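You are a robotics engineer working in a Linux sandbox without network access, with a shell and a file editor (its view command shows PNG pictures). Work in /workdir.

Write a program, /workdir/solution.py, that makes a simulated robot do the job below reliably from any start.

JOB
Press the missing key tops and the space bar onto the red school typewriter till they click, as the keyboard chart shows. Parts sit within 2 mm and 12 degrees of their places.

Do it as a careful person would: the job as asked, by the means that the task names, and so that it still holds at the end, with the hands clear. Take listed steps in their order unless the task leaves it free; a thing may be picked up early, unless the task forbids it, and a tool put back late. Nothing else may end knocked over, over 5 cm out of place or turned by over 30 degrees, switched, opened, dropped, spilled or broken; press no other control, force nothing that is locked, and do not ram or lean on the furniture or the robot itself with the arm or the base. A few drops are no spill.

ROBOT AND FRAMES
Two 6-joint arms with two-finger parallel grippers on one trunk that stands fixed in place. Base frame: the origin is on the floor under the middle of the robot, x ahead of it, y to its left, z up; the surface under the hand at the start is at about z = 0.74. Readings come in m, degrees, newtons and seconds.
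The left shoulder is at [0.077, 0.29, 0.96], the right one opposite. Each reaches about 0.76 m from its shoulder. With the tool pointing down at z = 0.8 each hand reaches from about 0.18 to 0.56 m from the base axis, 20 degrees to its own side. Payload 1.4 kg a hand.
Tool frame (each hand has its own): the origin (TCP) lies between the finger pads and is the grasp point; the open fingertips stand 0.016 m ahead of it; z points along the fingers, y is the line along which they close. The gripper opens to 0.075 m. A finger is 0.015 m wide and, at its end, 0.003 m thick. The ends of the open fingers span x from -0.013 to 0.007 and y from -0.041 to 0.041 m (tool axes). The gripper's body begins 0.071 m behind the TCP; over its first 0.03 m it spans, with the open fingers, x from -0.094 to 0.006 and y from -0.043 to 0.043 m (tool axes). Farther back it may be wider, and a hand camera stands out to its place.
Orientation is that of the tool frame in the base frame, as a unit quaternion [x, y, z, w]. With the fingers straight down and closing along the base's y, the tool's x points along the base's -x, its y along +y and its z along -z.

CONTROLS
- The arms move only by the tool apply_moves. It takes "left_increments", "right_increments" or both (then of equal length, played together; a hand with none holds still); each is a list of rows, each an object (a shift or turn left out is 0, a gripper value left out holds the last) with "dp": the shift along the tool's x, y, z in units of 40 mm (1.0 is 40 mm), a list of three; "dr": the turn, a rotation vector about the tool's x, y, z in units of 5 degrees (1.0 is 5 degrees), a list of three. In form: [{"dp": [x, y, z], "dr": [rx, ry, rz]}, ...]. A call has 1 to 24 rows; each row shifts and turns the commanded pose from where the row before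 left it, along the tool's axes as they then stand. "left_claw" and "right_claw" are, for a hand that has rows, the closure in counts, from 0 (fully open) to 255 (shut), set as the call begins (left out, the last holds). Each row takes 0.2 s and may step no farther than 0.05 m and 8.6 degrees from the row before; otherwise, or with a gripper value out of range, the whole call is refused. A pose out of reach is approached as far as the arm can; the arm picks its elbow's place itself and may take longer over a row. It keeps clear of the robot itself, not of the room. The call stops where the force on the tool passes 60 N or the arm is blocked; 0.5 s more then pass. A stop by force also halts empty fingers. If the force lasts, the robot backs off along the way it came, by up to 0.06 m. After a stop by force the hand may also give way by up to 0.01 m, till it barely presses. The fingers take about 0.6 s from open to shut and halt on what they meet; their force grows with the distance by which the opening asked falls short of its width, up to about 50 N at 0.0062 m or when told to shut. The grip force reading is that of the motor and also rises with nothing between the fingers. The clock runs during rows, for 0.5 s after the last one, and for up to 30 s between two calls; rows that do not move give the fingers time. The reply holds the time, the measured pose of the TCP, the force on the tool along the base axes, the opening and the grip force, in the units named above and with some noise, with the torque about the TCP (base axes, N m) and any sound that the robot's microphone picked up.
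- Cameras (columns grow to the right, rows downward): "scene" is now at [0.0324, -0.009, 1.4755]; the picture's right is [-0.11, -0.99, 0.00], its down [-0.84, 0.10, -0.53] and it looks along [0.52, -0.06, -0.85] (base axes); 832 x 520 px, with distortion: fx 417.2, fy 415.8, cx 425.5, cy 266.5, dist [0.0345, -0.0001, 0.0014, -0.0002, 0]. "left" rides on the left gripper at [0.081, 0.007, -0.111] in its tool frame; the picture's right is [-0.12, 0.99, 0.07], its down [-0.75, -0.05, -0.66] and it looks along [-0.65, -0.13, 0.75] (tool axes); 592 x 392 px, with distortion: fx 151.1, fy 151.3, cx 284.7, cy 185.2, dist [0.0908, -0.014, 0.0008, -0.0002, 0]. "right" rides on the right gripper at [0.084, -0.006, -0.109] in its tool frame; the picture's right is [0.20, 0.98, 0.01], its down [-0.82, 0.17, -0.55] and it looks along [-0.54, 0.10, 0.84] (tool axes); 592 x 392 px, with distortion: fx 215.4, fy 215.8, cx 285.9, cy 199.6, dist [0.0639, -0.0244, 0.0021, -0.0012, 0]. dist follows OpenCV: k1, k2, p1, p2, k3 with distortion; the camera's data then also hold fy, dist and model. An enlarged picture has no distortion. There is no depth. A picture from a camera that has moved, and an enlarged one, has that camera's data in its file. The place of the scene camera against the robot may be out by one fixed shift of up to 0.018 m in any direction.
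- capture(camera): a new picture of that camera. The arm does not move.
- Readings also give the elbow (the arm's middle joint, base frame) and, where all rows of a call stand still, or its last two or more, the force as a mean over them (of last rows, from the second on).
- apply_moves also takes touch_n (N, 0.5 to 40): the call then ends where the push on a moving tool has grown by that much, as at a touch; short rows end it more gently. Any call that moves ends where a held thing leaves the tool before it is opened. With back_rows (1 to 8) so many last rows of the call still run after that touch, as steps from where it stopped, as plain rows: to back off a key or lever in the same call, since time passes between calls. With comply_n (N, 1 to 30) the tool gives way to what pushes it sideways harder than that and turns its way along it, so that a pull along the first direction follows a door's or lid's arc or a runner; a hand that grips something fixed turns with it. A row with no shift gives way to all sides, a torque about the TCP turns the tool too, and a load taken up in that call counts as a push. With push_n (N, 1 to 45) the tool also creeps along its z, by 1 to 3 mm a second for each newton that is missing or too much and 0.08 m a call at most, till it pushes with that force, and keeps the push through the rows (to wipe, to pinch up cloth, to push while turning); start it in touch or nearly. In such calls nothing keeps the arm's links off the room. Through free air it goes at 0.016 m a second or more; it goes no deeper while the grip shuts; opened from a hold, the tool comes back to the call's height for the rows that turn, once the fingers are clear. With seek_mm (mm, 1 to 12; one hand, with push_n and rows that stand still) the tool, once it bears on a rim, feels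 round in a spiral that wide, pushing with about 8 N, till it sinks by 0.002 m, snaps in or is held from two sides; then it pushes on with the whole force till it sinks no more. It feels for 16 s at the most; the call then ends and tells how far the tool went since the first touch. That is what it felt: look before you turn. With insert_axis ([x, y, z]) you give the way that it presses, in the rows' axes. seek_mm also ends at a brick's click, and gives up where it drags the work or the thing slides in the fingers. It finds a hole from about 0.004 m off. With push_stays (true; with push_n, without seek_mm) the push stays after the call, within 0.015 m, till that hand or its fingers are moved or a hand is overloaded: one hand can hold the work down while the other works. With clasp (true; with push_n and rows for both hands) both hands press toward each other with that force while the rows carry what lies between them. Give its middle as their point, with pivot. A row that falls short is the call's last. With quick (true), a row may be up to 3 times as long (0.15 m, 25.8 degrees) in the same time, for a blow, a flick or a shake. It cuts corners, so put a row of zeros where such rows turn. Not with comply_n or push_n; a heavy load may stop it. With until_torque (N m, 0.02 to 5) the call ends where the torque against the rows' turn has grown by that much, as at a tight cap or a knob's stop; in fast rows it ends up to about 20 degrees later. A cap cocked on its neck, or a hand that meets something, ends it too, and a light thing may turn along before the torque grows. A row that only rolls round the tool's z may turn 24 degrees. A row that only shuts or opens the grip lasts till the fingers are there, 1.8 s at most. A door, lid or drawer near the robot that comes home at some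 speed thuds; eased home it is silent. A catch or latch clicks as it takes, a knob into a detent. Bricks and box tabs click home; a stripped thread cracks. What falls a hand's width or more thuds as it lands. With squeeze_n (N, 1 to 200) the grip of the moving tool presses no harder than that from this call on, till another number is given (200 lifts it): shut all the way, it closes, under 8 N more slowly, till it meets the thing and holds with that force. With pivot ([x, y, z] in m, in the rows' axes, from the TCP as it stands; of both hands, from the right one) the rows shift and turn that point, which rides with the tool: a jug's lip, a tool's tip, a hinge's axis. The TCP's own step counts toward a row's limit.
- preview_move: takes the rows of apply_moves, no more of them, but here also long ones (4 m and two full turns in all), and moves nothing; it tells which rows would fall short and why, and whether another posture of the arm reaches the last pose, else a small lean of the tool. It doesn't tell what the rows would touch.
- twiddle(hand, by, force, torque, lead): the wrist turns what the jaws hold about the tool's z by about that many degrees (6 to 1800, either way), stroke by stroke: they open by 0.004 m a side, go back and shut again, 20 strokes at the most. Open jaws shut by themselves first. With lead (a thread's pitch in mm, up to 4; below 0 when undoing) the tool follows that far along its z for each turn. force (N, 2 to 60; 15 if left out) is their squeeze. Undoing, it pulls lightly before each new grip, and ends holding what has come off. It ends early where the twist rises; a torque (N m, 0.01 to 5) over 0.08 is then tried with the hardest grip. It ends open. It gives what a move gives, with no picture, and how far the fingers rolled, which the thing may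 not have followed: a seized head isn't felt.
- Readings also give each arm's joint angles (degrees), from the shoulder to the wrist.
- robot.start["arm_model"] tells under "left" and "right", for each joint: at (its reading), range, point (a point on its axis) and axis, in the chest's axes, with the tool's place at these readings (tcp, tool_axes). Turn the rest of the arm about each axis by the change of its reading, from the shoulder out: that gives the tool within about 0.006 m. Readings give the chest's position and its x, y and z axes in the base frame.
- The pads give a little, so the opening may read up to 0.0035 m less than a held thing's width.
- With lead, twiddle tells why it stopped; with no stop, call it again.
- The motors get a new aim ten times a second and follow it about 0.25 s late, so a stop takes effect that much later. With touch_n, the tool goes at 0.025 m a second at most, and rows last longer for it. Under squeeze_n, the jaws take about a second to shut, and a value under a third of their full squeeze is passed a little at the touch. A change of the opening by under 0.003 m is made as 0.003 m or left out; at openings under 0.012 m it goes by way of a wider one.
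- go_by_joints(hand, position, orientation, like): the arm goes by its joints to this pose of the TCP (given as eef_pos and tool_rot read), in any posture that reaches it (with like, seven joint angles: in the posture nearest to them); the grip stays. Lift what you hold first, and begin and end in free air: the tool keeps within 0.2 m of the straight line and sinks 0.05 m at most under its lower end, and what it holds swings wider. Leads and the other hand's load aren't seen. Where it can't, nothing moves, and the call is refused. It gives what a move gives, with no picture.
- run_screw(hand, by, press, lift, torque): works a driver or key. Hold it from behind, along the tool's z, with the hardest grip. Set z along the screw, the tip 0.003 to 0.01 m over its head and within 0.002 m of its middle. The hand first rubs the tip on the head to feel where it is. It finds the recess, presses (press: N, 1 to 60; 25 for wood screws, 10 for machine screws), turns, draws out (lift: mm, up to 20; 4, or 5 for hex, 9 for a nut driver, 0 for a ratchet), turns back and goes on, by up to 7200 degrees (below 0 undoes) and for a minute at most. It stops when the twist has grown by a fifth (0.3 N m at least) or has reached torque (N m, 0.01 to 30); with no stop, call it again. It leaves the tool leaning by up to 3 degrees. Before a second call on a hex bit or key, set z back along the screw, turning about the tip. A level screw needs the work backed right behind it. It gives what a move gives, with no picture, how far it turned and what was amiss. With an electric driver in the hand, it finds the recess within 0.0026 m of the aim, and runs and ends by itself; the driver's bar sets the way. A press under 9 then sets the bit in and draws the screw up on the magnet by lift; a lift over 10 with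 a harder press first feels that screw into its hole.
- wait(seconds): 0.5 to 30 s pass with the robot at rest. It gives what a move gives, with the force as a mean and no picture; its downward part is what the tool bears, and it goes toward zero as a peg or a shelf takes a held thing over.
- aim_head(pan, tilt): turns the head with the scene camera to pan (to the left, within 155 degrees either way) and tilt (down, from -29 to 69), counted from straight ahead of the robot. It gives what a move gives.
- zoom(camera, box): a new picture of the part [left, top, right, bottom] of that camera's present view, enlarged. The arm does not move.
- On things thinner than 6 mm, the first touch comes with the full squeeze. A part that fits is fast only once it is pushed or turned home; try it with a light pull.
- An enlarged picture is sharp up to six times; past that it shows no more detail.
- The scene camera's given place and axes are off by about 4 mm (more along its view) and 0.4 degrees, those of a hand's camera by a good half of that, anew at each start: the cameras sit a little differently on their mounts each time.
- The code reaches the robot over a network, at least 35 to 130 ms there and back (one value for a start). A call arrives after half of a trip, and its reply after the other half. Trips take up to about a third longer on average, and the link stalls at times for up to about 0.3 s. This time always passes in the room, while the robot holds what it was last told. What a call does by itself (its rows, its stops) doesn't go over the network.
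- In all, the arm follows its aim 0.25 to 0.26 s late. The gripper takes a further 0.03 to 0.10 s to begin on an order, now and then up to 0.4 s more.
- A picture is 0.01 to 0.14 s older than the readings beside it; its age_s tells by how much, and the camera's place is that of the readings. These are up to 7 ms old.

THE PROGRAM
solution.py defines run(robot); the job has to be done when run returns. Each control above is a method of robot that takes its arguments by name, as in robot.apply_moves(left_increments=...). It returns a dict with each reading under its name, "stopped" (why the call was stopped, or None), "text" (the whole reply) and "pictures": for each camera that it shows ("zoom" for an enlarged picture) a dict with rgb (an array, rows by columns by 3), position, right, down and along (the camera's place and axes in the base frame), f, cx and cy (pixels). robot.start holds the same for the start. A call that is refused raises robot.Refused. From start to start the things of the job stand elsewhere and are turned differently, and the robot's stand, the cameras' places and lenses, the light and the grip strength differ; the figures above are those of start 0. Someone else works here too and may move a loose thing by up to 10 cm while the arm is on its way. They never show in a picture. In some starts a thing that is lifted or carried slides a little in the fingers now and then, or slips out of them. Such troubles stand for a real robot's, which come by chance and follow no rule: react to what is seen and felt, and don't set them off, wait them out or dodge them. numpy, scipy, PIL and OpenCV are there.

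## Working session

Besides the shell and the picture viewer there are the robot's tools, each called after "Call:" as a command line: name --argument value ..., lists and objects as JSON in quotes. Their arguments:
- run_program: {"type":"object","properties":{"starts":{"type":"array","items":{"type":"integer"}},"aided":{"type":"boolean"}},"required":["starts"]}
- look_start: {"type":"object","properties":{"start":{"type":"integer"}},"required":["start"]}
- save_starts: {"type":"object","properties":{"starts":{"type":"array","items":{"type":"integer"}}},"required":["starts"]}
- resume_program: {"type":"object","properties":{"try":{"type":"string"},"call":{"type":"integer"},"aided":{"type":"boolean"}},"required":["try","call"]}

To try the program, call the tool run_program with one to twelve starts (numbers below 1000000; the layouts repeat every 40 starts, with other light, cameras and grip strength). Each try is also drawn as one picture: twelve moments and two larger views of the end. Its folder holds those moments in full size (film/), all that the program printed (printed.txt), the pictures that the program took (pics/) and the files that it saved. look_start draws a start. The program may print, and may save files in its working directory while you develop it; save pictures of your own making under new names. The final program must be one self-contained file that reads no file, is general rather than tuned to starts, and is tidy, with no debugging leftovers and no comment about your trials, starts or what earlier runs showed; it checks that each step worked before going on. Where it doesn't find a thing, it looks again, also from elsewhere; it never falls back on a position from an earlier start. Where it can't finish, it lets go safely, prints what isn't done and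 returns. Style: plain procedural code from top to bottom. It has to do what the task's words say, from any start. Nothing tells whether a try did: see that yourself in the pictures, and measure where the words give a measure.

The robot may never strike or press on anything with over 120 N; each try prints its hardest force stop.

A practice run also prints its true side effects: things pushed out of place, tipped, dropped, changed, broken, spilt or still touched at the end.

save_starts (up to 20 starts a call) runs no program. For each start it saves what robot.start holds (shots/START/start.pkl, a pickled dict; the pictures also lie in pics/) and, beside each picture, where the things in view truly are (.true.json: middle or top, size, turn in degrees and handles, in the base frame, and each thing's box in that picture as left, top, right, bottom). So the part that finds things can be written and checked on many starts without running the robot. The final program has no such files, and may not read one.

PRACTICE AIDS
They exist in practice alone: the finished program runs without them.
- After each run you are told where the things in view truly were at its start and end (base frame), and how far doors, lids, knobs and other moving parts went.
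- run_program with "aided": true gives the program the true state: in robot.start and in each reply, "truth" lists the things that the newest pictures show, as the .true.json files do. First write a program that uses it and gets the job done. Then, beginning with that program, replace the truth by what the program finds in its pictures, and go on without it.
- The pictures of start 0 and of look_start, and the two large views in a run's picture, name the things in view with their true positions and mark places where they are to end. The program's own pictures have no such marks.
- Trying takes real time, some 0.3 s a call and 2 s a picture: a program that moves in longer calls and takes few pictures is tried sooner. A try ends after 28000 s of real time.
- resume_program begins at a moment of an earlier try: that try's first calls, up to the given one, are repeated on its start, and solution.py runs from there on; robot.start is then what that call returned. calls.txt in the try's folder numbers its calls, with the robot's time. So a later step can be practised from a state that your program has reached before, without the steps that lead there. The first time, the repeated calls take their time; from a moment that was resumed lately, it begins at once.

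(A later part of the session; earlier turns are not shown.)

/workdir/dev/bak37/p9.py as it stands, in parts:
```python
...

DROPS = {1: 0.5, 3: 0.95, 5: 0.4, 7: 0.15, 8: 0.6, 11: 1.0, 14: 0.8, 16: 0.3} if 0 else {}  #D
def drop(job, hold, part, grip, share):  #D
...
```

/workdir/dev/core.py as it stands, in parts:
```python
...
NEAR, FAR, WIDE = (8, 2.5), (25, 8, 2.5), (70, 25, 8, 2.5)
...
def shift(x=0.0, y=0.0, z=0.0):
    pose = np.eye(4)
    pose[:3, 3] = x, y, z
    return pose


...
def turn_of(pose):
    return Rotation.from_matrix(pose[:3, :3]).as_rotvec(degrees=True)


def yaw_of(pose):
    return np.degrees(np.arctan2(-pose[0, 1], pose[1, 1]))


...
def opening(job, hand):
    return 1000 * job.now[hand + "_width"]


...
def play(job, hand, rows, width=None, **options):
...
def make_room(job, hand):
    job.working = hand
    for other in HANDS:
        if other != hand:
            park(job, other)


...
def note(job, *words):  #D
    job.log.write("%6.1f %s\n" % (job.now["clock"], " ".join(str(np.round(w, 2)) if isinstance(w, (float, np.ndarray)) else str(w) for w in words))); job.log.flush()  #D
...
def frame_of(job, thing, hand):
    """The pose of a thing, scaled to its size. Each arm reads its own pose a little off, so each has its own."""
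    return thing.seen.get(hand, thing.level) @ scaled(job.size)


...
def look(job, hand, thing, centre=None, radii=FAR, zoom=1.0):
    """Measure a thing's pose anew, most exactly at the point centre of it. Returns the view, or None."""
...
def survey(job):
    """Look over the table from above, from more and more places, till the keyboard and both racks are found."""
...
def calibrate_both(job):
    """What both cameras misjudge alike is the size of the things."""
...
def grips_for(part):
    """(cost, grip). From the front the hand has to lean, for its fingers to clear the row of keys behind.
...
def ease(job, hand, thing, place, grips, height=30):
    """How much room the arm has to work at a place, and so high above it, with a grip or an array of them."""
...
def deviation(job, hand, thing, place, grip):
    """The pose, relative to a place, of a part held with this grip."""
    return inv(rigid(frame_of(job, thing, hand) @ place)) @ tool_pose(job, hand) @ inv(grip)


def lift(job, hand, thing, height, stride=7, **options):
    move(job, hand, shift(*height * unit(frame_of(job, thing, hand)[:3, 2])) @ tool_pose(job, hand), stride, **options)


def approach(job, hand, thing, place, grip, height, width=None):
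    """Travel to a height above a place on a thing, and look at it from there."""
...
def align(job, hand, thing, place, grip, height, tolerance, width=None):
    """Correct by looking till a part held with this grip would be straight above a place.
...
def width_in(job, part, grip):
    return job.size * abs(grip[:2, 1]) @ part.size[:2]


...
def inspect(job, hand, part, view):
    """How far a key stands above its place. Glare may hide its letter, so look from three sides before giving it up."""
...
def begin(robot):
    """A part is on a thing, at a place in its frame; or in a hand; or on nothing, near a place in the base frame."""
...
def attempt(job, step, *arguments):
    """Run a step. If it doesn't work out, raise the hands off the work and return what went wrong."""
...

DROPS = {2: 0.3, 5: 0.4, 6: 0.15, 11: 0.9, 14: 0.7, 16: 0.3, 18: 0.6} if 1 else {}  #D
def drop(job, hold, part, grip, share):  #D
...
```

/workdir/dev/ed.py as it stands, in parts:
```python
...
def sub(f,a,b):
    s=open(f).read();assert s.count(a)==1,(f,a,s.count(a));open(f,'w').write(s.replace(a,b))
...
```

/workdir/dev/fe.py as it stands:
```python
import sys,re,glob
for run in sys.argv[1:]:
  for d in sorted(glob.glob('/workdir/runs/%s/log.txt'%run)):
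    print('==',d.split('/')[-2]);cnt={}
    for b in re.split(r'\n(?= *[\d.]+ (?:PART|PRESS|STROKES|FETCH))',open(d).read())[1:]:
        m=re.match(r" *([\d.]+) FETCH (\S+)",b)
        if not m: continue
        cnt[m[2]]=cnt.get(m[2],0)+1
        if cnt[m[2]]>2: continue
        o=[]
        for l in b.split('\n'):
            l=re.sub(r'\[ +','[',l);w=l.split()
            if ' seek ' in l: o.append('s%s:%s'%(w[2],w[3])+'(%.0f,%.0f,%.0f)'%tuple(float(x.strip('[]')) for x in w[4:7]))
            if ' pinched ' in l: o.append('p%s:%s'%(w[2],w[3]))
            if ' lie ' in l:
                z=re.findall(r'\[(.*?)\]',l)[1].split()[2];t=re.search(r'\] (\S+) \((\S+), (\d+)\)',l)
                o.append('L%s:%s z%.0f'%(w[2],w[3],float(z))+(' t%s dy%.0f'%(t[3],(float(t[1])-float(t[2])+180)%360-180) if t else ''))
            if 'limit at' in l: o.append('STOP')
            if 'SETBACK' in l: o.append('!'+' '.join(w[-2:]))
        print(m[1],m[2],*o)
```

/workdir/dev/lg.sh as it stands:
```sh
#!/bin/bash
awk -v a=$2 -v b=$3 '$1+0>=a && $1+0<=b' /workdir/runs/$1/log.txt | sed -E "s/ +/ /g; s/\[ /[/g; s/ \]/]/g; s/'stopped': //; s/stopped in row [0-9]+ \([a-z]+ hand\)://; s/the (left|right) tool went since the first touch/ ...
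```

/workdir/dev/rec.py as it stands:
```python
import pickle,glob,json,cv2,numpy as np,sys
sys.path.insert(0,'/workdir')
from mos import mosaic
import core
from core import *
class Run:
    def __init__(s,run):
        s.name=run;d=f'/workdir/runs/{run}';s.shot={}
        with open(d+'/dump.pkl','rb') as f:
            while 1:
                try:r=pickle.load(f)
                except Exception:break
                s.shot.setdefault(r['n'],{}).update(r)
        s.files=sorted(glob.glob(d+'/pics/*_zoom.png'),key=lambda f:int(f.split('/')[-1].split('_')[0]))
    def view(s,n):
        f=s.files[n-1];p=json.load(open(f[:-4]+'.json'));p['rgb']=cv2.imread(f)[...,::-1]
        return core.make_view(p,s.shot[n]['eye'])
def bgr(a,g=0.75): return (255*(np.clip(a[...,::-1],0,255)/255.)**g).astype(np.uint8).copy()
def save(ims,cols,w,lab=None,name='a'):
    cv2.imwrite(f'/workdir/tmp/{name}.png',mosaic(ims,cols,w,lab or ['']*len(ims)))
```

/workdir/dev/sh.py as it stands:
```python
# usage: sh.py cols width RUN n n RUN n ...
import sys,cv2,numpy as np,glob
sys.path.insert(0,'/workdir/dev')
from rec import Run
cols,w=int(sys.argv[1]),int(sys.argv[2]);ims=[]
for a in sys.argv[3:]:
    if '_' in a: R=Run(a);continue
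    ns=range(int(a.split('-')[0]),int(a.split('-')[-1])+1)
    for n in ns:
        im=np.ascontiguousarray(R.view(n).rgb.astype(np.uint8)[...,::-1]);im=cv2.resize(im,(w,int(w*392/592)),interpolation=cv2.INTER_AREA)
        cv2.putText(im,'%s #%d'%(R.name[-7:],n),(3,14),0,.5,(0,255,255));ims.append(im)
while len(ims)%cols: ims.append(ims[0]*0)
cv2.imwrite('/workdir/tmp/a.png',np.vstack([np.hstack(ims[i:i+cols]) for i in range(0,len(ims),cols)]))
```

View /workdir/tmp/a.png

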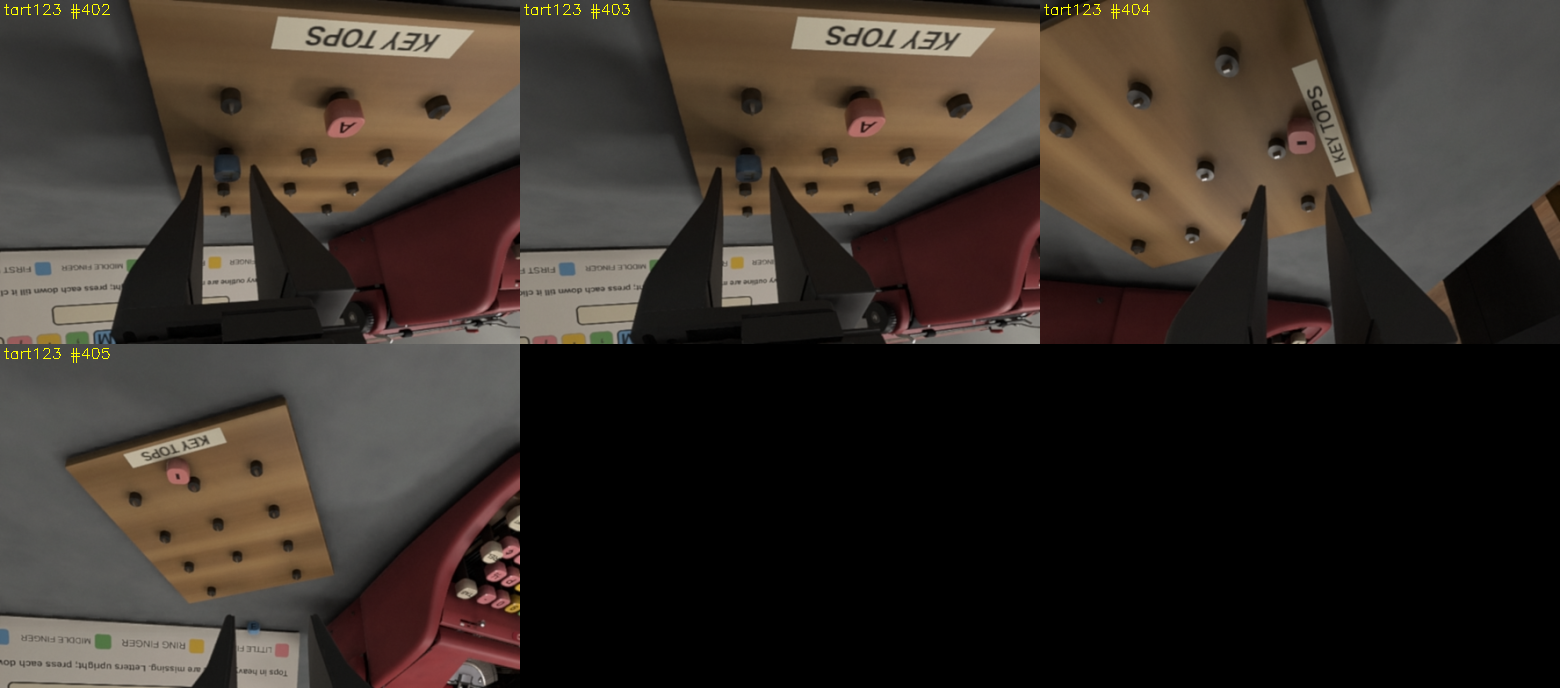

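```bash
cd /workdir && cat > dev/jolt.py <<'EOF'
import re,glob,numpy as np
rows=[]
for d in sorted(glob.glob('/workdir/runs/0[234][0-9]_*/log.txt')):
    n=int(d.split('/')[-2][:3])
    if n<25: continue
    L=open(d).read().split('\n');part=None;al=None
    for i,l in enumerate(L):
        m=re.search(r'PART (space bar|\S+) (\S+) \S+ (\S+) (\S+)',l)
        if m: part=m.groups()
        m=re.search(r'align 0 \[(.*?)\] \[(.*?)\] #\d+ \((\d+), (\d+), (\d+)',l)
        if m: al=np.array((m[1]+' '+m[2]).split(),float);rack=int(m[5])>0
        m=re.search(r'gripped (\S+) (\S+) (\S+) \[(.*?)\] \[(.*?)\] .* \[(.*?)\]$',l)
        if m and al is not None: rows.append((d.split('/')[-2],l.split()[0],part,al,np.array(m[6].split(','),float),np.array(m[5].split(),float),float(m[1])-float(m[2]),rack))
        m=re.search(r' opening (\S+)',l)
        if m: print('OPEN',d.split('/')[-2],l.split()[0],part,m[1],al,rack)
print(len(rows))
np.set_printoptions(precision=2,suppress=True)
R=[r for r in rows if r[7] and r[2][0]!='space bar']
s=np.array([np.linalg.norm(r[4][:2]) for r in R]);print(len(R),np.percentile(s,[50,90,99,99.5,100]))
for r in R:
    if np.linalg.norm(r[4][:2])>1.3 or abs(r[5]).max()>2: print(r[0],r[1],r[2],r[3][:3],r[4],r[5],round(r[6],2))
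EOF
python3 dev/jolt.py | cut -c1-170 | tail -60
```

```text
OPEN 027_start60 1320.6 ('K', 'left', '0.0', '40.0') 0.0 [-0.42  0.34 -0.05  0.1  -0.13 -0.18] True
OPEN 027_start60 1423.8 ('G', 'left', '0.0', '32.0') 0.0 [ 0.08  0.56 -0.59  0.13  0.03  0.02] True
OPEN 027_start60 1436.1 ('G', 'left', '0.0', '32.0') 0.0 [ 0.74 -0.22  0.37  0.04 -0.26 -0.  ] True
OPEN 027_start60 1451.4 ('G', 'left', '0.0', '32.0') 0.0 [ 0.81 -0.44  0.75  0.2   0.14 -0.25] True
OPEN 027_start60 1463.8 ('G', 'left', '0.0', '32.0') 0.0 [ 0.48 -0.12 -0.11 -0.12  0.01  0.03] True
OPEN 027_start60 1480.7 ('G', 'left', '0.0', '32.0') 0.0 [-0.1   0.17 -0.42 -0.2   0.16  0.13] True
OPEN 027_start60 1494.6 ('G', 'left', '0.0', '32.0') 0.0 [ 0.3  -0.55 -0.09 -0.24  0.06  0.23] True
OPEN 027_start60 1507.0 ('G', 'left', '0.0', '32.0') 0.0 [-0.17  0.36  0.15  0.21 -0.17  0.02] True
OPEN 027_start60 1519.3 ('G', 'left', '0.0', '32.0') 0.0 [-0.15  0.16  0.5  -0.07 -0.01  0.01] True
OPEN 027_start60 1530.4 ('G', 'left', '0.0', '32.0') 0.4 [ 0.3   0.53  0.37 -0.02  0.04 -0.27] True
OPEN 027_start60 1542.7 ('G', 'left', '0.0', '32.0') 0.0 [ 0.41 -0.55  0.41 -0.11 -0.13  0.02] True
OPEN 027_start60 1603.9 ('D', 'left', '0.0', '28.0') 0.0 [-0.38  0.2   0.48  0.3  -0.24 -0.27] True
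OPEN 027_start60 1616.3 ('D', 'left', '0.0', '28.0') 0.0 [ 0.6   0.17  0.3   0.11 -0.37 -0.02] True
OPEN 027_start60 1630.3 ('D', 'left', '0.0', '28.0') 0.0 [-0.04  0.65 -0.39  0.08 -0.47  0.14] True
OPEN 027_start60 1648.7 ('D', 'left', '0.0', '28.0') 0.0 [-0.54 -0.5   0.26 -0.09  0.03  0.08] True
OPEN 027_start60 1664.0 ('D', 'left', '0.0', '28.0') 0.0 [-0.94  0.05  0.21  0.39 -0.02  0.06] True
OPEN 027_start60 1676.3 ('D', 'left', '0.0', '28.0') 0.0 [-0.22 -0.47 -0.08  0.25 -0.1   0.31] True
OPEN 027_start60 1691.7 ('D', 'left', '0.0', '28.0') 0.0 [ 0.54 -0.64  0.03 -0.09  0.17  0.26] True
OPEN 027_start60 1705.5 ('D', 'left', '0.0', '28.0') 0.0 [ 0.43 -0.2  -0.42 -0.21  0.07  0.06] True
OPEN 027_start60 1716.7 ('D', 'left', '0.0', '28.0') 0.0 [-0.67  0.59  0.4   0.22 -0.12  0.06] True
OPEN 027_start60 1727.6 ('D', 'left', '0.0', '28.0') 0.0 [ 0.32 -0.18 -0.21 -0.25 -0.17  0.15] True
OPEN 027_start60 1747.0 ('S', 'left', '0.0', '28.0') 0.0 [ 0.12 -0.21 -0.31 -0.16 -0.01 -0.03] True
OPEN 027_start60 1761.0 ('S', 'left', '0.0', '28.0') 0.0 [-0.28  0.71 -0.23 -0.26 -0.04  0.05] True
OPEN 027_start60 1779.3 ('S', 'left', '0.0', '28.0') 0.0 [-0.96 -0.58  0.87 -0.05  0.12 -0.06] True
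OPEN 027_start60 1793.2 ('S', 'left', '0.0', '28.0') 0.0 [ 0.31  0.75  0.49  0.18 -0.29  0.09] True
OPEN 027_start60 1805.7 ('S', 'left', '0.0', '28.0') 0.0 [ 0.42 -0.51 -0.44 -0.07 -0.08  0.21] True
OPEN 027_start60 1819.8 ('S', 'left', '0.0', '28.0') 0.4 [-0.   -0.4  -0.13 -0.04 -0.04  0.13] True
OPEN 027_start60 1832.1 ('S', 'left', '0.0', '28.0') 0.0 [-0.2   0.15 -0.41 -0.03  0.01 -0.03] True
OPEN 027_start60 1844.3 ('S', 'left', '0.0', '28.0') 0.0 [ 0.58 -0.23  0.26 -0.01 -0.03 -0.24] True
OPEN 027_start60 1858.2 ('S', 'left', '0.0', '28.0') 0.0 [ 0.64 -0.17  0.55  0.17 -0.15  0.11] True
OPEN 027_start60 1876.8 ('S', 'left', '0.0', '28.0') 0.0 [-0.54 -0.02  0.46 -0.03  0.03 -0.08] True
OPEN 036_start73 495.8 ('space bar', 'right', '90.0', '0.0') 0.0 [-0.61  0.49 -0.22 -0.12 -0.37  0.05] True
OPEN 036_start73 511.2 ('space bar', 'right', '90.0', '30.0') 0.0 [-0.37 -0.42  0.53 -0.07  0.09  0.11] True
OPEN 036_start73 524.7 ('space bar', 'right', '90.0', '15.0') 0.0 [ 0.33  0.1  -0.41  0.03  0.27 -0.11] True
OPEN 036_start73 538.3 ('space bar', 'right', '90.0', '0.0') 0.0 [-0.8   0.73 -0.05  0.04 -0.04  0.28] True
OPEN 036_start73 553.8 ('space bar', 'right', '90.0', '30.0') 0.0 [ 0.22  0.36 -0.5  -0.12 -0.09  0.06] True
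OPEN 036_start73 575.0 ('space bar', 'right', '-90.0', '0.0') 0.0 [-0.07 -0.36  0.11 -0.19 -0.01 -0.23] True
OPEN 036_start73 596.5 ('space bar', 'right', '90.0', '15.0') 0.0 [-0.82  0.46  0.48 -0.11 -0.27  0.09] True
OPEN 036_start73 614.6 ('space bar', 'right', '90.0', '0.0') 0.0 [-1.08 -0.98 -0.67 -0.23 -0.08  0.22] True
OPEN 036_start73 630.1 ('space bar', 'right', '90.0', '30.0') 0.0 [ 0.65 -0.43  0.11  0.   -0.47  0.51] True
OPEN 036_start73 649.8 ('space bar', 'right', '-90.0', '0.0') 0.0 [-0.57  0.34  0.28  0.11 -0.23 -0.04] True
OPEN 036_start73 669.5 ('space bar', 'right', '90.0', '15.0') 0.0 [-0.1  -0.19  0.26 -0.2   0.21  0.04] True
OPEN 036_start73 684.5 ('space bar', 'right', '90.0', '0.0') 0.0 [ 0.79  0.39  0.49  0.38 -0.06  0.29] True
OPEN 036_start73 698.2 ('space bar', 'right', '90.0', '30.0') 0.0 [ 0.18 -0.68  0.61 -0.03  0.03  0.25] True
OPEN 042_start123 1081.8 ('F', 'right', '0.0', '28.0') 17.9 [ 0.92 -0.27  0.74  0.05 -0.06 -0.27] True
1316
1208 [0.36 0.78 1.33 1.72 6.  ]
027_start55 418.0 ('C', 'right', '0.0', '28.0') [ 0.71 -0.05  0.41] [0.7 2.5 0.1] [0.22 0.03 0.24] 0.07
027_start55 997.6 ('A', 'right', '0.0', '32.0') [-0.61  0.6   0.09] [-1.9  0.6  0. ] [0.86 0.23 0.39] 0.27
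027_start72 818.9 ('D', 'left', '0.0', '40.0') [ 0.15  0.26 -0.22] [-1.3  0.3  0.3] [ 0.12  0.17 -0.18] -0.01
030_start107 587.0 ('N', 'left', '0.0', '28.0') [-0.94 -0.93  0.29] [-1.4  0.   0. ] [-0.26  0.07  0.02] -0.35
036_start107 1416.8 ('B', 'right', '90.0', '30.0') [ 0.65  0.72 -0.32] [0.3 1.7 0.5] [ 0.23 -0.31  0.8 ] -0.05
036_start99 1391.2 ('F', 'right', '0.0', '28.0') [0.05 0.23 0.56] [1.8 3.2 0. ] [-0.91  0.9  -0.92] -0.52
037_start61 1125.4 ('K', 'left', '0.0', '36.0') [-0.3  -0.72 -0.53] [-1.3  0.5  0.4] [0.23 0.06 0.05] 0.03
037_start73 1327.1 ('C', 'right', '90.0', '25.0') [0.69 0.96 0.24] [ 0.1  6.  -0. ] [-0.78  0.14  1.63] 0.28
037_start73 1635.0 ('H', 'right', '90.0', '10.0') [-0.58  0.84 -0.1 ] [0.7 2.2 0.7] [-1.02 -0.04 -0.31] 0.48
039_start120 511.2 ('K', 'left', '0.0', '40.0') [-0.57 -0.42  0.39] [-1.3  0.5  0. ] [-0.25  0.   -0.38] 0.08
039_start130 556.1 ('SHIFT', 'left', '0.0', '28.0') [-0.44  0.08  0.31] [-1.3  0.4  0.3] [ 0.33  0.07 -0.34] 0.46
039_start136 615.0 ('SHIFT', 'left', '0.0', '28.0') [-0.54 -0.03 -0.38] [-1.5 -0.4 -0.4] [ 0.17 -0.13  0.16] 0.13
042_start151 146.3 ('M', 'right', '90.0', '10.0') [0.24 0.61 0.06] [-0.8  2.5  0.3] [-0.36 -0.01  0.89] 0.25
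```

```bash
cd /workdir && dev/lg.sh 042_start144 0 60 170 | grep -v "touch\|sight\|approach" | head -24; grep -n "STROKES" runs/042_start144/log.txt | head -3
```

```text
 4.5 spot #1 spot_rack 0.76
 4.5 found #2 (7, 7, 38, 38, 0.24) [522.23 380.52 748.03] -61.54
 4.5 spot #3 spot_keyboard 0.63
 4.5 spot #4 spot_rack 0.51
 4.5 spot #5 spot_keyboard 0.62
 4.5 spot #5 spot_rack 0.54
 4.5 spot #6 spot_keyboard 0.54
 4.5 spot #6 spot_rack 0.54
 9.5 spot #7 spot_rack 0.5
 9.5 spot #8 spot_rack 0.51
 9.5 spot #9 spot_keyboard 0.61
 9.5 spot #9 spot_rack 0.53
 9.5 spot #10 spot_keyboard 0.64
 9.5 found #11 (24, 24, 0, 0, 0.51) [692.07 122.34 754.46] -101.91
 9.5 spot #11 spot_rack 0.53
 9.5 spot #12 spot_rack 0.5
 9.5 spot #13 spot_rack 0.5
 9.5 spot #14 spot_rack 0.49
 15.9 spot #15 spot_rack 0.52
 15.9 spot #16 spot_rack 0.49
 15.9 spot #17 spot_rack 0.5
 21.1 spot #18 spot_rack 0.81
 21.1 found #19 (7, 7, 38, 38, 0.21) [568.68 -210.65 766.55] -83.24
 26.1 overlook left #20 (7, 7, 38, 38, 0.16) [3.9, 4.5, 6.7]
48:  55.7 STROKES [692.07 122.34 754.46] -101.91 [] 915.65 9.09
```

```bash
cd /workdir && cat dev/tp.py; ls runs/042_start144 runs/042_start144/film | head -30
```

```text
import sys,time
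from reach import layout
from core import *
def mkjob(s):
    sc,W,R=layout(s) if s!=17 else (0.97,shift(.369,.444,.74)@turn(z=34)@shift(-.005),dict(left=shift(.039,.497,.76)@turn(z=-52),right=shift(.455,.08,.76)@turn(z=-37)))
    parts=[SimpleNamespace(name=name, size=PART_SIZES.get(name, KEY_SIZE), seat=shift(x + pitch * i, y, z),on=None, place=None, clicked=False,failed=[]) for names, x, pitch, y, z in MISSING_ROWS for i, name in enumerate(names)]
    [setattr(p,"rank",i) for i,p in enumerate(parts)];job=SimpleNamespace(parts=parts,size=sc,keyboard=new_keyboard(),racks=[],working=None);W[:3,3]*=1000;job.keyboard.level=W
    for h,names in (('right','B X SHIFT C J F M A H'),('left','S N K L SHIFT G V D Z')):
        r=new_rack();r.level=R[h].copy();r.level[:3,3]*=1000;job.racks.append(r)
        for n,peg in zip(names.split(),PEGS):
            p=next(p for p in parts if p.name==n and p.on is None);p.on,p.place=r,shift(*peg)
    job.racks[0].back=BOARD_BACKS[1];parts[0].on,parts[0].place=job.racks[0],shift(*BAR_PEGS)
    return job
if __name__=='__main__':
  for s in map(int,sys.argv[1:]):
    job=mkjob(s);t=time.time();P=job.keyboard.level;out=[];a0=hardship(job,P)
    for done in range(10):
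        st = plan_strokes(job)
        if not st: break
        h,g,_,gl=st[0];hd=g;I=intrusion(job,P@gl).max(0);P=P@gl[-1];job.keyboard.level=P
        out.append('| %s%d,%d q%d l%d n%d/%d>(%d,%d,%d) i%d'%(h[0],hd[0,3],hd[1,3],round(yaw_of(g)-90),round(np.degrees(np.arcsin(-g[2,0]))),len(gl),len(st),*P[:2,3],yaw_of(P)+90,I.max()))
    pl=plan_pull(job,7)
    if a0>5:print(s,round(a0),*out,'=>',round(hardship(job,P)),' '.join(p.name[:2] for p in job.parts for c in [direct_carry(job,p,(p.on,p.place))] if c.room<12),'pull',None if pl is None else round(norm(pl)),'%.0fs'%(time.time()-t))
runs/042_start144:
calls.txt
dump.pkl
film
film.png
log.txt
pics
printed.txt
solution.py

runs/042_start144/film:
00_0s.png
01_84s.png
02_192s.png
03_382s.png
04_728s.png
05_1014s.png
06_1386s.png
07_1891s.png
08_2579s.png
09_3011s.png
10_3513s.png
11_3972s.png
```

```bash
cd /workdir && python3 dev/fe.py 042_start144 2>&1 | cut -c1-200 | head -50
```

```text
== 042_start144
236.4 V s#87:0.6(117,-26,-20) s#96:0.6(117,-25,-21) p#101:14.8 !the fingers
275.0 V s#110:0.41(47,18,-5) s#119:0.52(49,20,-8) p#124:15.4 L#134:1.0 z0 t90 dy-95 p#139:8.7 L#149:0.73 z0 t90 dy-43 !made out
1008.4 SHIFT s#537:0.56(2,-8,-8) s#546:0.54(2,-9,-3) p#551:17.1 L#561:0.67 z0 !made out
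1056.6 SHIFT s#570:0.41(-28,-41,-10) s#579:0.57(-30,-42,-6) p#584:15.4 !the fingers
1447.0 L s#853:0.49(-32,30,-9) s#862:0.51(-33,30,-8) p#867:13.9 L#877:0.65 z0 t90 dy91 !made out
1502.0 L s#886:0.44(-22,-17,-12) s#895:0.49(-23,-17,-8) p#900:13.0 L#910:0.7 z0 t90 dy93 !made out
2112.0 K s#1287:0.6(63,-127,19) s#1296:0.46(63,-126,17) p#1301:0.0 !picked up
2142.0 K s#1310:0.58(63,-126,18) s#1319:0.46(63,-126,17) p#1323:0.0 !picked up
2561.6 G s#1580:0.53(46,-10,-8) s#1589:0.55(46,-10,-7) p#1594:12.2 L#1604:0.93 z0 t90 dy-35 p#1609:12.2 L#1619:0.76 z0 t90 dy41 p#1624:11.3 !the fingers
2666.1 G s#1633:0.61(23,21,-8) s#1642:0.61(23,22,-7) p#1647:13.0 L#1657:0.73 z0 t90 dy37 !made out
3368.9 D s#2047:0.47(36,-27,-6) s#2056:0.53(36,-27,-6) p#2061:8.4 L#2070:0.73 z1 t90 dy-152 !made out
3417.0 D s#2079:0.46(-22,-21,4) s#2088:0.51(-23,-21,6) p#2093:8.4 L#2102:0.74 z1 t90 dy22 !made out
3850.6 S s#2334:0.38(-48,-19,-15) s#2343:0.5(-49,-18,-9) p#2348:13.9 L#2358:1.13 z1 t0 dy2 p#2363:12.2 L#2373:1.12 z1 t0 dy4
```

```bash
cd /workdir && dev/lg.sh 042_start151 850 950 170 | head -40
```

```text
 850.8 ! {'heard': 'snap'}
 850.8 touched [-0.48 0.67 0.11] [-1.8, -0.2, 8.6] #400 (25, 25, 0, 0, 0.06) [0.2, -0.5, -1.2]
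 853.1 inspect #401 0.96 [0.03 0.01 0.] 0.01
 853.1 SEATED L True
 853.1 PART K left 35.0 0.0 28.0 [46.87 -86.35] 28.39
 860.0 approach 35 #402 (3, 3, 52, 52, 0.15) [7.5, -6.0, -3.5]
 860.0 inspect #402 0.96 [-0.35 -0.15 0.] -0.18
 861.9 align 9 [1.02 2.05 1.07] [0.05 0.33 0.13] #403 (4, 4, 53, 54, 0.09) [-0.9, -1.4, -1.4] m1 a0
 863.4 align 0 [0.31 0.35 0.24] [0.26 -0.17 -0.01] #404 (4, 4, 52, 53, 0.09) [-1.3, 0.6, 0.0] m1 a0
 866.2 gripped 13.3 13.03 6.5 [3.31 0.56 11.7] [-0. 0.29 0.35] #405 (3, 3, 51, 52, 0.09) [0.2, -0.2, 0.1]
 873.0 SETBACK practice drop
 875.2 FETCH K [443.4 -44.8 864.4]
 883.1 seek #414 0.6 [-9.91 -156.57 3.39] [385.92 -19.33 754.46] ([0.393, -0.011, 0.749], -81.0, 180)
 887.0 LOST #416 (0, 0, 0, 0, inf) None
 889.6 LOST #419 (0, 0, 0, 0, inf) None
 892.3 LOST #422 (0, 0, 35, 35, 5.62) None
 892.3 seek #423 0.57 [-9.91 -156.57 3.39] [388.28 -12.3 752.99] ([0.393, -0.011, 0.749], -81.0, 180)
 903.6 blocked at 0 [-7.6, -0.5, 19.0]
 910.2 pinched #428 8.4 [-0.02 -3.05 4.78] [-5.8, -1.5, 18.1]
 911.6 ! {' the held thing left the tool; '}
 911.6 SETBACK it slipped from the fingers
 913.8 FETCH K [389.2 -4.1 770.9]
 916.6 LOST #430 (0, 0, 0, 0, inf) None
 918.9 LOST #433 (0, 0, 0, 0, inf) None
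 921.2 seek #437 0.63 [-12.37 -153.3 3.16] [389.17 -11.67 755.25] ([0.396, -0.008, 0.749], -81.0, 180)
 925.0 LOST #439 (0, 0, 0, 0, inf) None
 927.7 LOST #442 (0, 0, 0, 0, inf) None
 930.4 seek #446 0.57 [-13.37 -153.3 4.66] [391.08 -9.12 753.94] ([0.396, -0.008, 0.749], -81.0, 180)
 939.1 blocked at 12 [-3.1, -1.2, 17.6]
 941.7 pinched #449 0.0 [7.97 5.58 19.22] [-2.0, -2.1, 15.8]
 943.5 SETBACK it fell and could not be picked up
 945.7 FETCH K [389.88 -10.29 755.41]
 948.5 LOST #451 (0, 0, 0, 0, inf) None
```

```bash
cd /workdir && grep -n "K " runs/042_start151/log.txt | grep "PART\|PRESS\|SEATED\|FETCH" | tail -8 | cut -c1-110; python3 dev/fe.py 042_start151 | grep " K " | cut -c1-220 | tail -4; dev/lg.sh 042_start144 215 460 150 | grep -v "align\|LOST" | head -60
```

```text
446:1038.9 FETCH K [390.23  -7.33 755.36]
456:1068.7 FETCH K [390.42  -7.06 756.14]
466:1100.7 FETCH K [390.54  -6.9  755.71]
476:1129.7 FETCH K [390.8   -6.97 755.46]
486:1158.9 FETCH K [390.14  -6.45 755.64]
496:1189.8 FETCH K [390.63  -8.17 754.62]
506:1221.9 FETCH K [390.79  -8.31 755.53]
524:1346.1 PART K left 35.0 0.0 28.0 [ 46.87 -86.35] 50.63
875.2 K s#414:0.6(-10,-157,3) s#423:0.57(-10,-157,3) p#428:8.4 !the fingers
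913.8 K s#437:0.63(-12,-153,3) s#446:0.57(-13,-153,5) p#449:0.0 !picked up
 222.1 approach 35 #75 (15, 15, 55, 56, 0.08) [-1.1, 0.1, 1.8]
 222.1 inspect #75 0.98 [-0.01 -0.14 0.] -0.12
 228.5 gripped 13.3 13.15 9.7 [1.97 0.1 11.32] [-0.22 0.11 0.05] #78 (13, 14, 46, 48, 0.08) [0.3, 0.3, -0.1]
 234.2 SETBACK practice drop
 236.4 FETCH V [499.5 286.2 857.5]
 243.7 seek #87 0.6 [117.05 -25.98 -19.98] [541.75 265.22 751.71] ([0.544, 0.266, 0.748], 53.0, 180)
 253.2 seek #96 0.6 [117.05 -24.98 -21.48] [543.38 266.77 746.61] ([0.544, 0.266, 0.748], 53.0, 180)
 267.2 pinched #101 14.8 [-0.91 3.05 3.22] [1.7, 1.1, 9.2]
 272.8 ! {' the held thing left the tool; '}
 272.8 SETBACK it slipped from the fingers
 275.0 FETCH V [515. 325.2 814.8]
 280.9 seek #110 0.41 [47.25 17.81 -4.91] [548.74 338.8 765.13] ([0.526, 0.33, 0.759], -157.0, 90)
 289.1 seek #119 0.52 [48.75 19.81 -8.41] [553.27 341.88 760.94] ([0.526, 0.33, 0.759], -157.0, 90)
 297.7 pinched #124 15.4 [0.33 -0.49 -0.8] [-0.1, -0.1, 0.3]
 301.0 approach 35 #125 (10, 11, 53, 53, 0.07) [-1.7, 1.3, 2.0]
 318.7 lie #134 1.0 [0.28 -1.68 -1.] [0.17 0.98 0.] 107.98 (-157.0, 90)
 318.7 tip 90.0 -15.0 478.0 (-10, 44) (165, 0)
 332.3 pinched #139 8.7 [0.02 -0.17 -0.24] [0.2, -0.7, 0.3]
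 341.7 approach 35 #140 (6, 10, 60, 60, 0.09) [4.4, 1.9, 2.1]
 362.2 lie #149 0.73 [-3.39 -4.59 -0.35] [0.74 0.67 0.] 159.98 (-157.0, 90)
 362.2 SETBACK it fell, and how it lies could not be made out
 364.9 FETCH V [492.25 384.85 760.66]
 373.8 seek #158 0.49 [-23.33 -17.88 -8.16] [491.23 384.27 763.11] ([0.526, 0.33, 0.759], -157.0, 90)
 382.1 seek #167 0.53 [-23.83 -17.38 -7.16] [492.57 386.91 763.08] ([0.526, 0.33, 0.759], -157.0, 90)
 391.0 pinched #172 16.2 [0.83 -0.44 0.19] [-2.6, -1.1, 0.1]
 394.3 approach 35 #173 (11, 12, 53, 53, 0.07) [1.5, -1.3, 0.9]
 412.0 lie #182 0.71 [7.57 4.54 -1.] [-0.41 0.91 0.] -37.9 (-157.0, 90)
 412.0 SETBACK it fell, and how it lies could not be made out
 414.7 FETCH V [489.77 384.5 760.08]
 423.3 seek #191 0.49 [-21.84 -21.57 -7.1] [488.61 382.61 763.94] ([0.526, 0.33, 0.759], -157.0, 90)
 431.7 seek #200 0.54 [-22.34 -21.07 -6.6] [489.07 383.94 763.3] ([0.526, 0.33, 0.759], -157.0, 90)
 440.9 pinched #205 0.0 [0.28 -0.21 -1.07] [-1.3, 0.5, -0.3]
 442.6 SETBACK it fell and could not be picked up
 444.9 FETCH V [489.08 383.97 763.12]
 452.9 seek #214 0.33 [-23.21 -48.38 -3.64] [467.28 370.87 768.08] ([0.526, 0.33, 0.759], -157.0, 90)
```

```bash
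cd /workdir && python3 dev/sh.py 4 400 042_start144 130 132 134 139 145 147 149 150 
```

```text
(no output)
```

View /workdir/tmp/a.png

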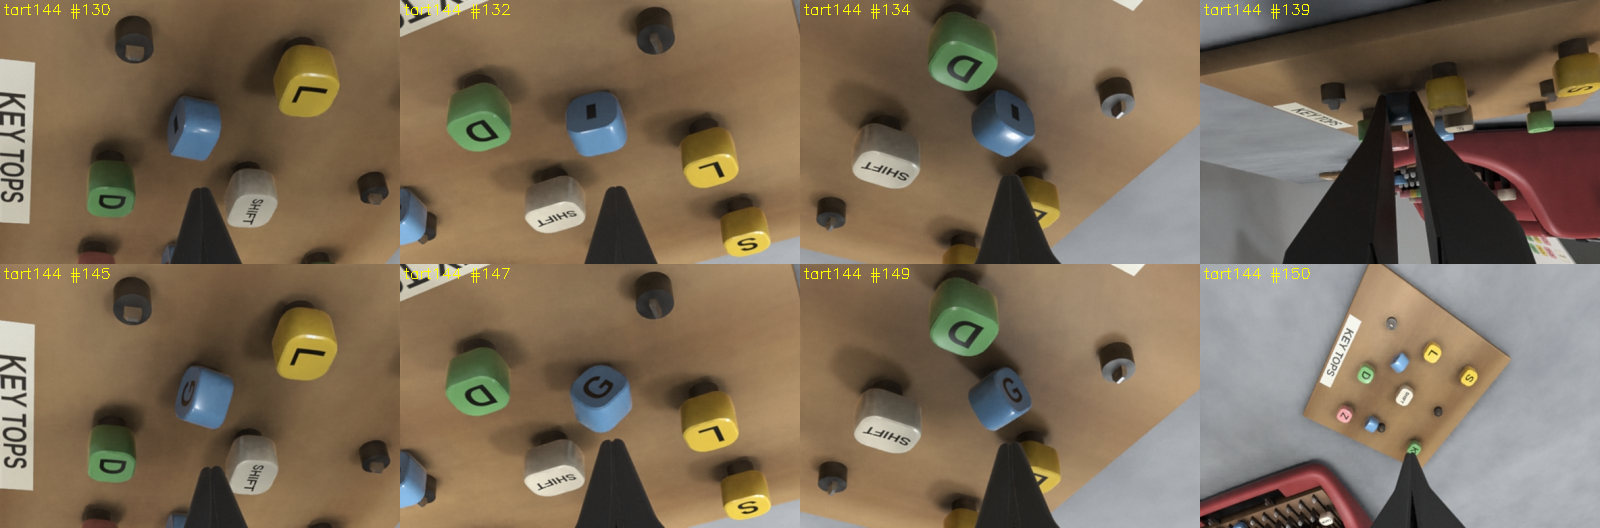

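```bash
cd /workdir && python3 dev/fe.py 042_start138 | cut -c1-200 | tail -5; python3 dev/sh.py 4 400 042_start151 421 423 428 449
```

```text
1325.4 G s#632:0.04(27,-58,55) !not found
1333.3 G s#641:0.04(-34,-62,60) !not found
1485.2 D s#761:0.55(108,-38,-21) s#770:0.59(109,-37,-21) p#775:16.0 L#785:1.12 z1 t0 dy-1 p#790:14.4 L#800:1.13 z1 t0 dy-1
1684.8 A s#850:0.24(4,10,94) s#859:0.32(1,38,66) p#864:0.0 !picked up
1717.1 A s#873:0.3(9,57,46) s#882:0.22(-6,40,73) p#887:0.0 !picked up
```

View /workdir/tmp/a.png

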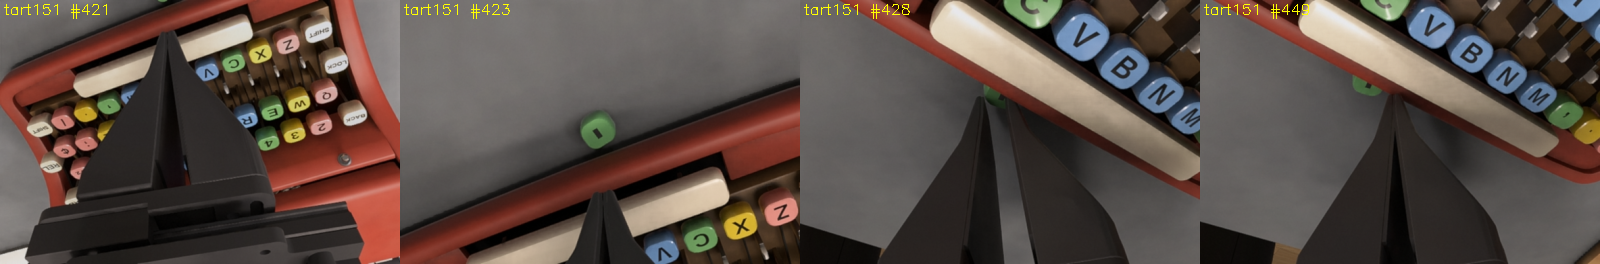

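```bash
cd /workdir && cat > dev/sk.py <<'EOF'
import re,glob,numpy as np
out={}
for d in sorted(glob.glob('/workdir/runs/0[34][0-9]_*/log.txt')):
    if int(d.split('/')[-2][:3])<33: continue
    t=open(d).read()
    for b in re.split(r'FETCH ',t)[1:]:
        s=re.findall(r'seek #\d+ (\S+) ',b)[:2];p=re.findall(r'pinched #\d+ (\S+)',b)[:1]
        m=re.findall(r'seek #\d+ \S+ \[.*?\] \[(.*?)\] \(\[(.*?)\]',b)[1:2]
        if len(s)==2:
            e=np.linalg.norm(np.array(m[0][0].split(),float)-1000*np.array(m[0][1].split(','),float)) if m else -1
            ok=(p and 8<float(p[0])<19 and (e<25)) or 0<=e<25
            out.setdefault(bool(ok),[]).append((float(s[1]),float(s[0]),b.split()[0][:2]))
for k,v in out.items():
    v.sort();print(k,len(v),v[:14] if k else v[::max(1,len(v)//25)])
EOF
python3 dev/sk.py; sed -n 1,213p dev/p1.py | grep -n "^def "
```

```text
True 118 [(0.15, 0.16, 'V'), (0.16, 0.16, 'V'), (0.16, 0.16, 'V'), (0.16, 0.16, 'V'), (0.17, 0.16, 'V'), (0.17, 0.17, 'V'), (0.23, 0.28, 'SH'), (0.32, 0.34, 'A'), (0.35, 0.5, 'K'), (0.37, 0.39, 'X'), (0.4, 0.38, 'S'), (0.44, 0.51, 'K'), (0.44, 0.53, 'K'), (0.44, 0.54, 'K')]
False 120 [(0.07, 0.3, 'A'), (0.18, 0.23, 'A'), (0.18, 0.25, 'A'), (0.18, 0.26, 'A'), (0.22, 0.27, 'SH'), (0.22, 0.3, 'A'), (0.23, 0.28, 'SH'), (0.24, 0.24, 'A'), (0.24, 0.25, 'A'), (0.25, 0.25, 'A'), (0.28, 0.28, 'A'), (0.3, 0.31, 'A'), (0.46, 0.6, 'K'), (0.49, 0.44, 'L'), (0.5, 0.42, 'L'), (0.5, 0.43, 'L'), (0.51, 0.55, 'F'), (0.52, 0.54, 'F'), (0.52, 0.55, 'F'), (0.53, 0.51, 'F'), (0.53, 0.52, 'F'), (0.53, 0.53, 'F'), (0.54, 0.56, 'SH'), (0.54, 0.56, 'SH'), (0.55, 0.46, 'SH'), (0.58, 0.52, 'V'), (0.59, 0.3, 'SH'), (0.61, 0.59, 'G'), (0.61, 0.6, 'G'), (0.61, 0.61, 'G')]
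3:def chroma(rgb):
8:def colour_of(name):
12:def make_view(picture, eye):
22:def inside(view, pixels):
27:def rectify(layer, matrix, columns, rows, step):
35:def template(letters, field, step, size=1.0):
48:def match_glyph(view, pose, glyph, radius):
73:def glyph_clues(view, pose, marks, radius):
83:def outline_clues(view, pose, corners, layer, contrast, radius, spacing):
113:def fit_pose(view, pose, clues, centre, tolerances, leeway=(30, 30, 30, 6, 6, 6)):
138:def board_corners(back):
142:def locate(view, pose, marks, centre, radii, back=None, back_hidden=False):
160:def spot(view, layer, wanted, plane, step, extent):
174:def spot_keyboard(view, aim, size):
187:def spot_rack(view, aim, size):
195:def spot_screw(view, face):
206:def places_in(rows):
210:def label_marks():
```

View /workdir/runs/042_start123/film.png

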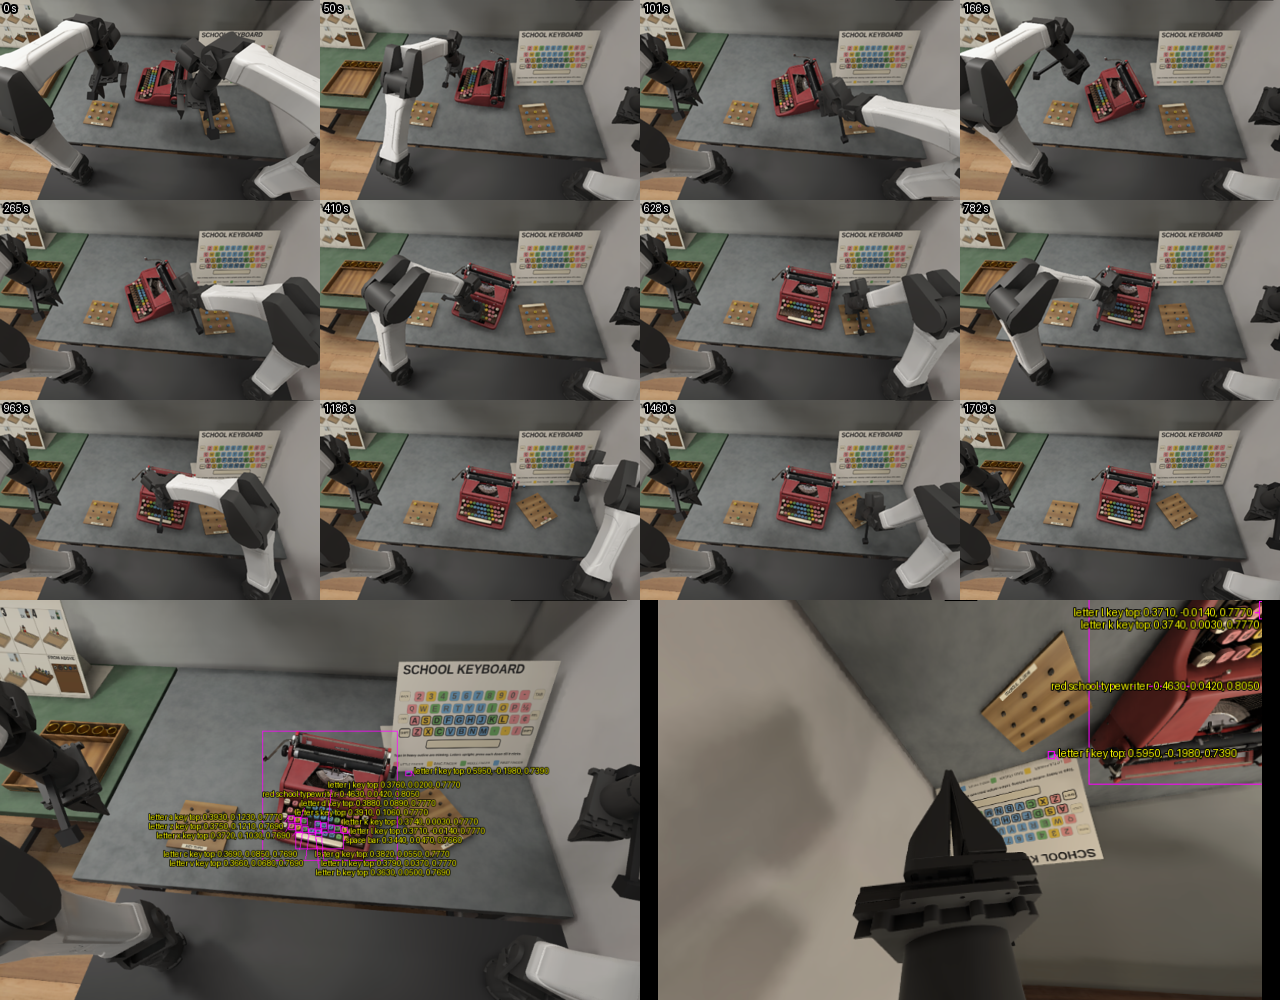

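```bash
cd /workdir && grep -l "leant\|struck\|touched the\|bumped" runs/*/log.txt | while read f; do echo "$f $(grep -c leant $f) $(grep -m1 -o "the [a-z ]* leant[^']*" $f)"; done; cat runs/*/log.txt | grep "  ! {" | grep -o "'[a-z ,]*[a-z ,0-9]*': ''" | sed 's/[0-9]\+/N/g' | sort | uniq -c | sort -rn | head
```

```text
runs/030_start17/log.txt 5 the right forearm leant on something, up to 20 N
runs/042_start123/log.txt 17 the right forearm leant on something, up to 14 N
```

```bash
cd /workdir && grep -B1 "leant" runs/042_start123/log.txt | sed -E "s/ +/ /g" | cut -c1-170 | head -24; python3 - <<'EOF'
import pickle,sys
sys.path.insert(0,'/workdir/dev')
from core import *
f=open('/workdir/runs/042_start123/dump.pkl','rb');seen=set()
while 1:
    try:d=pickle.load(f)
    except EOFError:break
    for t in d.get('truth') or []:
        if 'key top' not in t['name'] and t['name'] not in seen: seen.add(t['name']);print(d['n'],{k:v for k,v in t.items() if k not in('box','boxes')})
    if d['n'] in (701,702) and 'tool' in d: print(d['n'],d['tool'][:3,3],yaw_of(d['tool']))
EOF
```

```text
1163.5 LOST #456 (0, 0, 0, 0, inf) None
1165.8 ! {'the right forearm leant on something, up to 14 N': ''}
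--
1165.8 seek #460 0.52 [282.07 77.57 14.37] [ 611.52 -445.39 782.66] ([0.595, -0.198, 0.739], 102.0, 90)
1169.5 ! {'the right forearm leant on something, up to 5 N': ''}
--
1190.2 LOST #479 (0, 0, 0, 0, inf) None
1192.2 ! {'the right forearm leant on something, up to 8 N': ''}
--
1192.2 seek #483 0.53 [282.05 76.59 14.13] [ 610.69 -445.84 782.43] ([0.595, -0.198, 0.739], 102.0, 90)
1195.8 ! {'the right forearm leant on something, up to 6 N': ''}
--
1243.5 LOST #525 (0, 0, 0, 0, inf) None
1245.5 ! {'the right forearm leant on something, up to 5 N': ''}
--
1270.7 LOST #548 (0, 0, 0, 0, inf) None
1272.7 ! {'the right forearm leant on something, up to 11 N': ''}
--
1297.8 LOST #571 (0, 0, 0, 0, inf) None
1299.9 ! {'the right forearm leant on something, up to 13 N': ''}
--
1324.1 LOST #594 (0, 0, 0, 0, inf) None
1326.3 ! {'the right forearm leant on something, up to 7 N': ''}
--
1 {'name': 'red school typewriter', 'centre': [0.583, 0.052, 0.805], 'size': [0.338, 0.278, 0.145], 'yaw': 175.0, 'tilt': 0, 'foot_top_z': [0.732, 0.878]}
1 {'name': 'space bar', 'centre': [0.459, -0.236, 0.753], 'size': [0.12, 0.015, 0.01], 'yaw': 100.0, 'tilt': 0, 'foot_top_z': [0.748, 0.758]}
701 [ 400.6 -254.8  739.7] -4.127462755620293
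702 [ 411.3 -257.8  779. ] 29.806684946959326
```

```bash
cd /workdir/dev && cat build.py ed.py && python3 - <<'EOF'
from ed import *
sub('p9.py','if 1 else {}','if 0 else {}')
EOF
python3 build.py && cat > x1.py <<'EOF'


def run(robot):
    cv2.setNumThreads(1)
    job = begin(robot)
    survey(job); calibrate_both(job)
    rng = np.random.default_rng(int(1e4 * robot.start["left_eef_pos"][0]))
    n = 0
    for name in "MVFGCLHZ":
        part = next(p for p in job.parts if p.name == name)
        hand = "right" if name in "MFCH" else "left"
        def trial(job):
            nonlocal n
            thing, place = part.on, part.place
            grips = np.array([g for c, g in grips_for(part) if (abs(g[0, 1]) > 0.5) == (name not in "MVH")])
            grip = grips[ease(job, hand, thing, place, grips).argmax()]
            width = width_in(job, part, grip)
            make_room(job, hand)
            view = approach(job, hand, thing, place, grip, 35, width + 11)
            inspect(job, hand, part, view)
            align(job, hand, thing, place, grip, 9, (2.5, 2.5, 3, 3, 3, 3))
            for i in range(15):
                n += 1
                squeeze = (6, 3, 1)[n % 3]
                aside = rng.choice((-1, 1)) * rng.uniform(0.3, 1.6)
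                align(job, hand, thing, place, grip @ shift(y=aside), 0, (3, 3, 3, 3, 3, 3))
                before = frame_of(job, thing, hand) @ place
                off = deviation(job, hand, thing, place, grip)[:3, 3]
                t = job.now["clock"]
                play(job, hand, [{}] * 6, 0, squeeze_n=squeeze)
                first, stop, dt = opening(job, hand), job.now["stopped"], job.now["clock"] - t
                if first > width + 1.2 and not stop:
                    play(job, hand, [{}] * 16, 0, squeeze_n=squeeze)
                look(job, hand, thing, place[:3, 3], NEAR)
                d = inv(before) @ frame_of(job, thing, hand) @ place
                note(job, "TRIAL", name, hand, squeeze, round(yaw_of(grip) - 90), float(off @ grip[:3, 1]), float(d[:3, 3] @ grip[:3, 1]), float(norm(d[:2, 3])), float(turn_of(d)[2]), float(first - width), float(opening(job, hand) - width), job.now[hand + "_grip_force"], float(dt), bool(stop))
                bad = abs(opening(job, hand) - width) > 1.5
                play(job, hand, [{}] * 4, width + 11)
                if bad or norm(d[:2, 3]) > 4:
                    break
            lift(job, hand, thing, 35)
        if part.on is not None:
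            attempt(job, trial)
EOF
cat core.py x1.py > ../solution.py && python3 -c "import sys;sys.path.insert(0,'..');import solution"
```

```text
import sys,glob,re
s=''.join(open(f).read() for f in sorted(glob.glob('/workdir/dev/p[0-9].py')))
s=s.replace('@GLYPHS\n',open('/workdir/dev/glyphs.txt').read()).rstrip('\n')+'\n'
open('/workdir/dev/core.py','w').write(s)
if 'clean' in sys.argv: s=re.sub(r'\n{4,}','\n\n\n',''.join(l for l in s.splitlines(True) if not l.rstrip().endswith('#D')))
open('/workdir/solution.py','w').write(s)
compile(s,'solution.py','exec')
import re
def sub(f,a,b):
    s=open(f).read();assert s.count(a)==1,(f,a,s.count(a));open(f,'w').write(s.replace(a,b))
def func(f,name,new):
    s=open(f).read();m=re.search(r'^def %s\(.*?(?=^\n\n|\Z)'%name,s,re.S|re.M);assert m,name
    open(f,'w').write(s[:m.start()]+(new.strip('\n')+'\n' if new.strip() else '')+s[m.end()+(0 if new.strip() else 2):])
```

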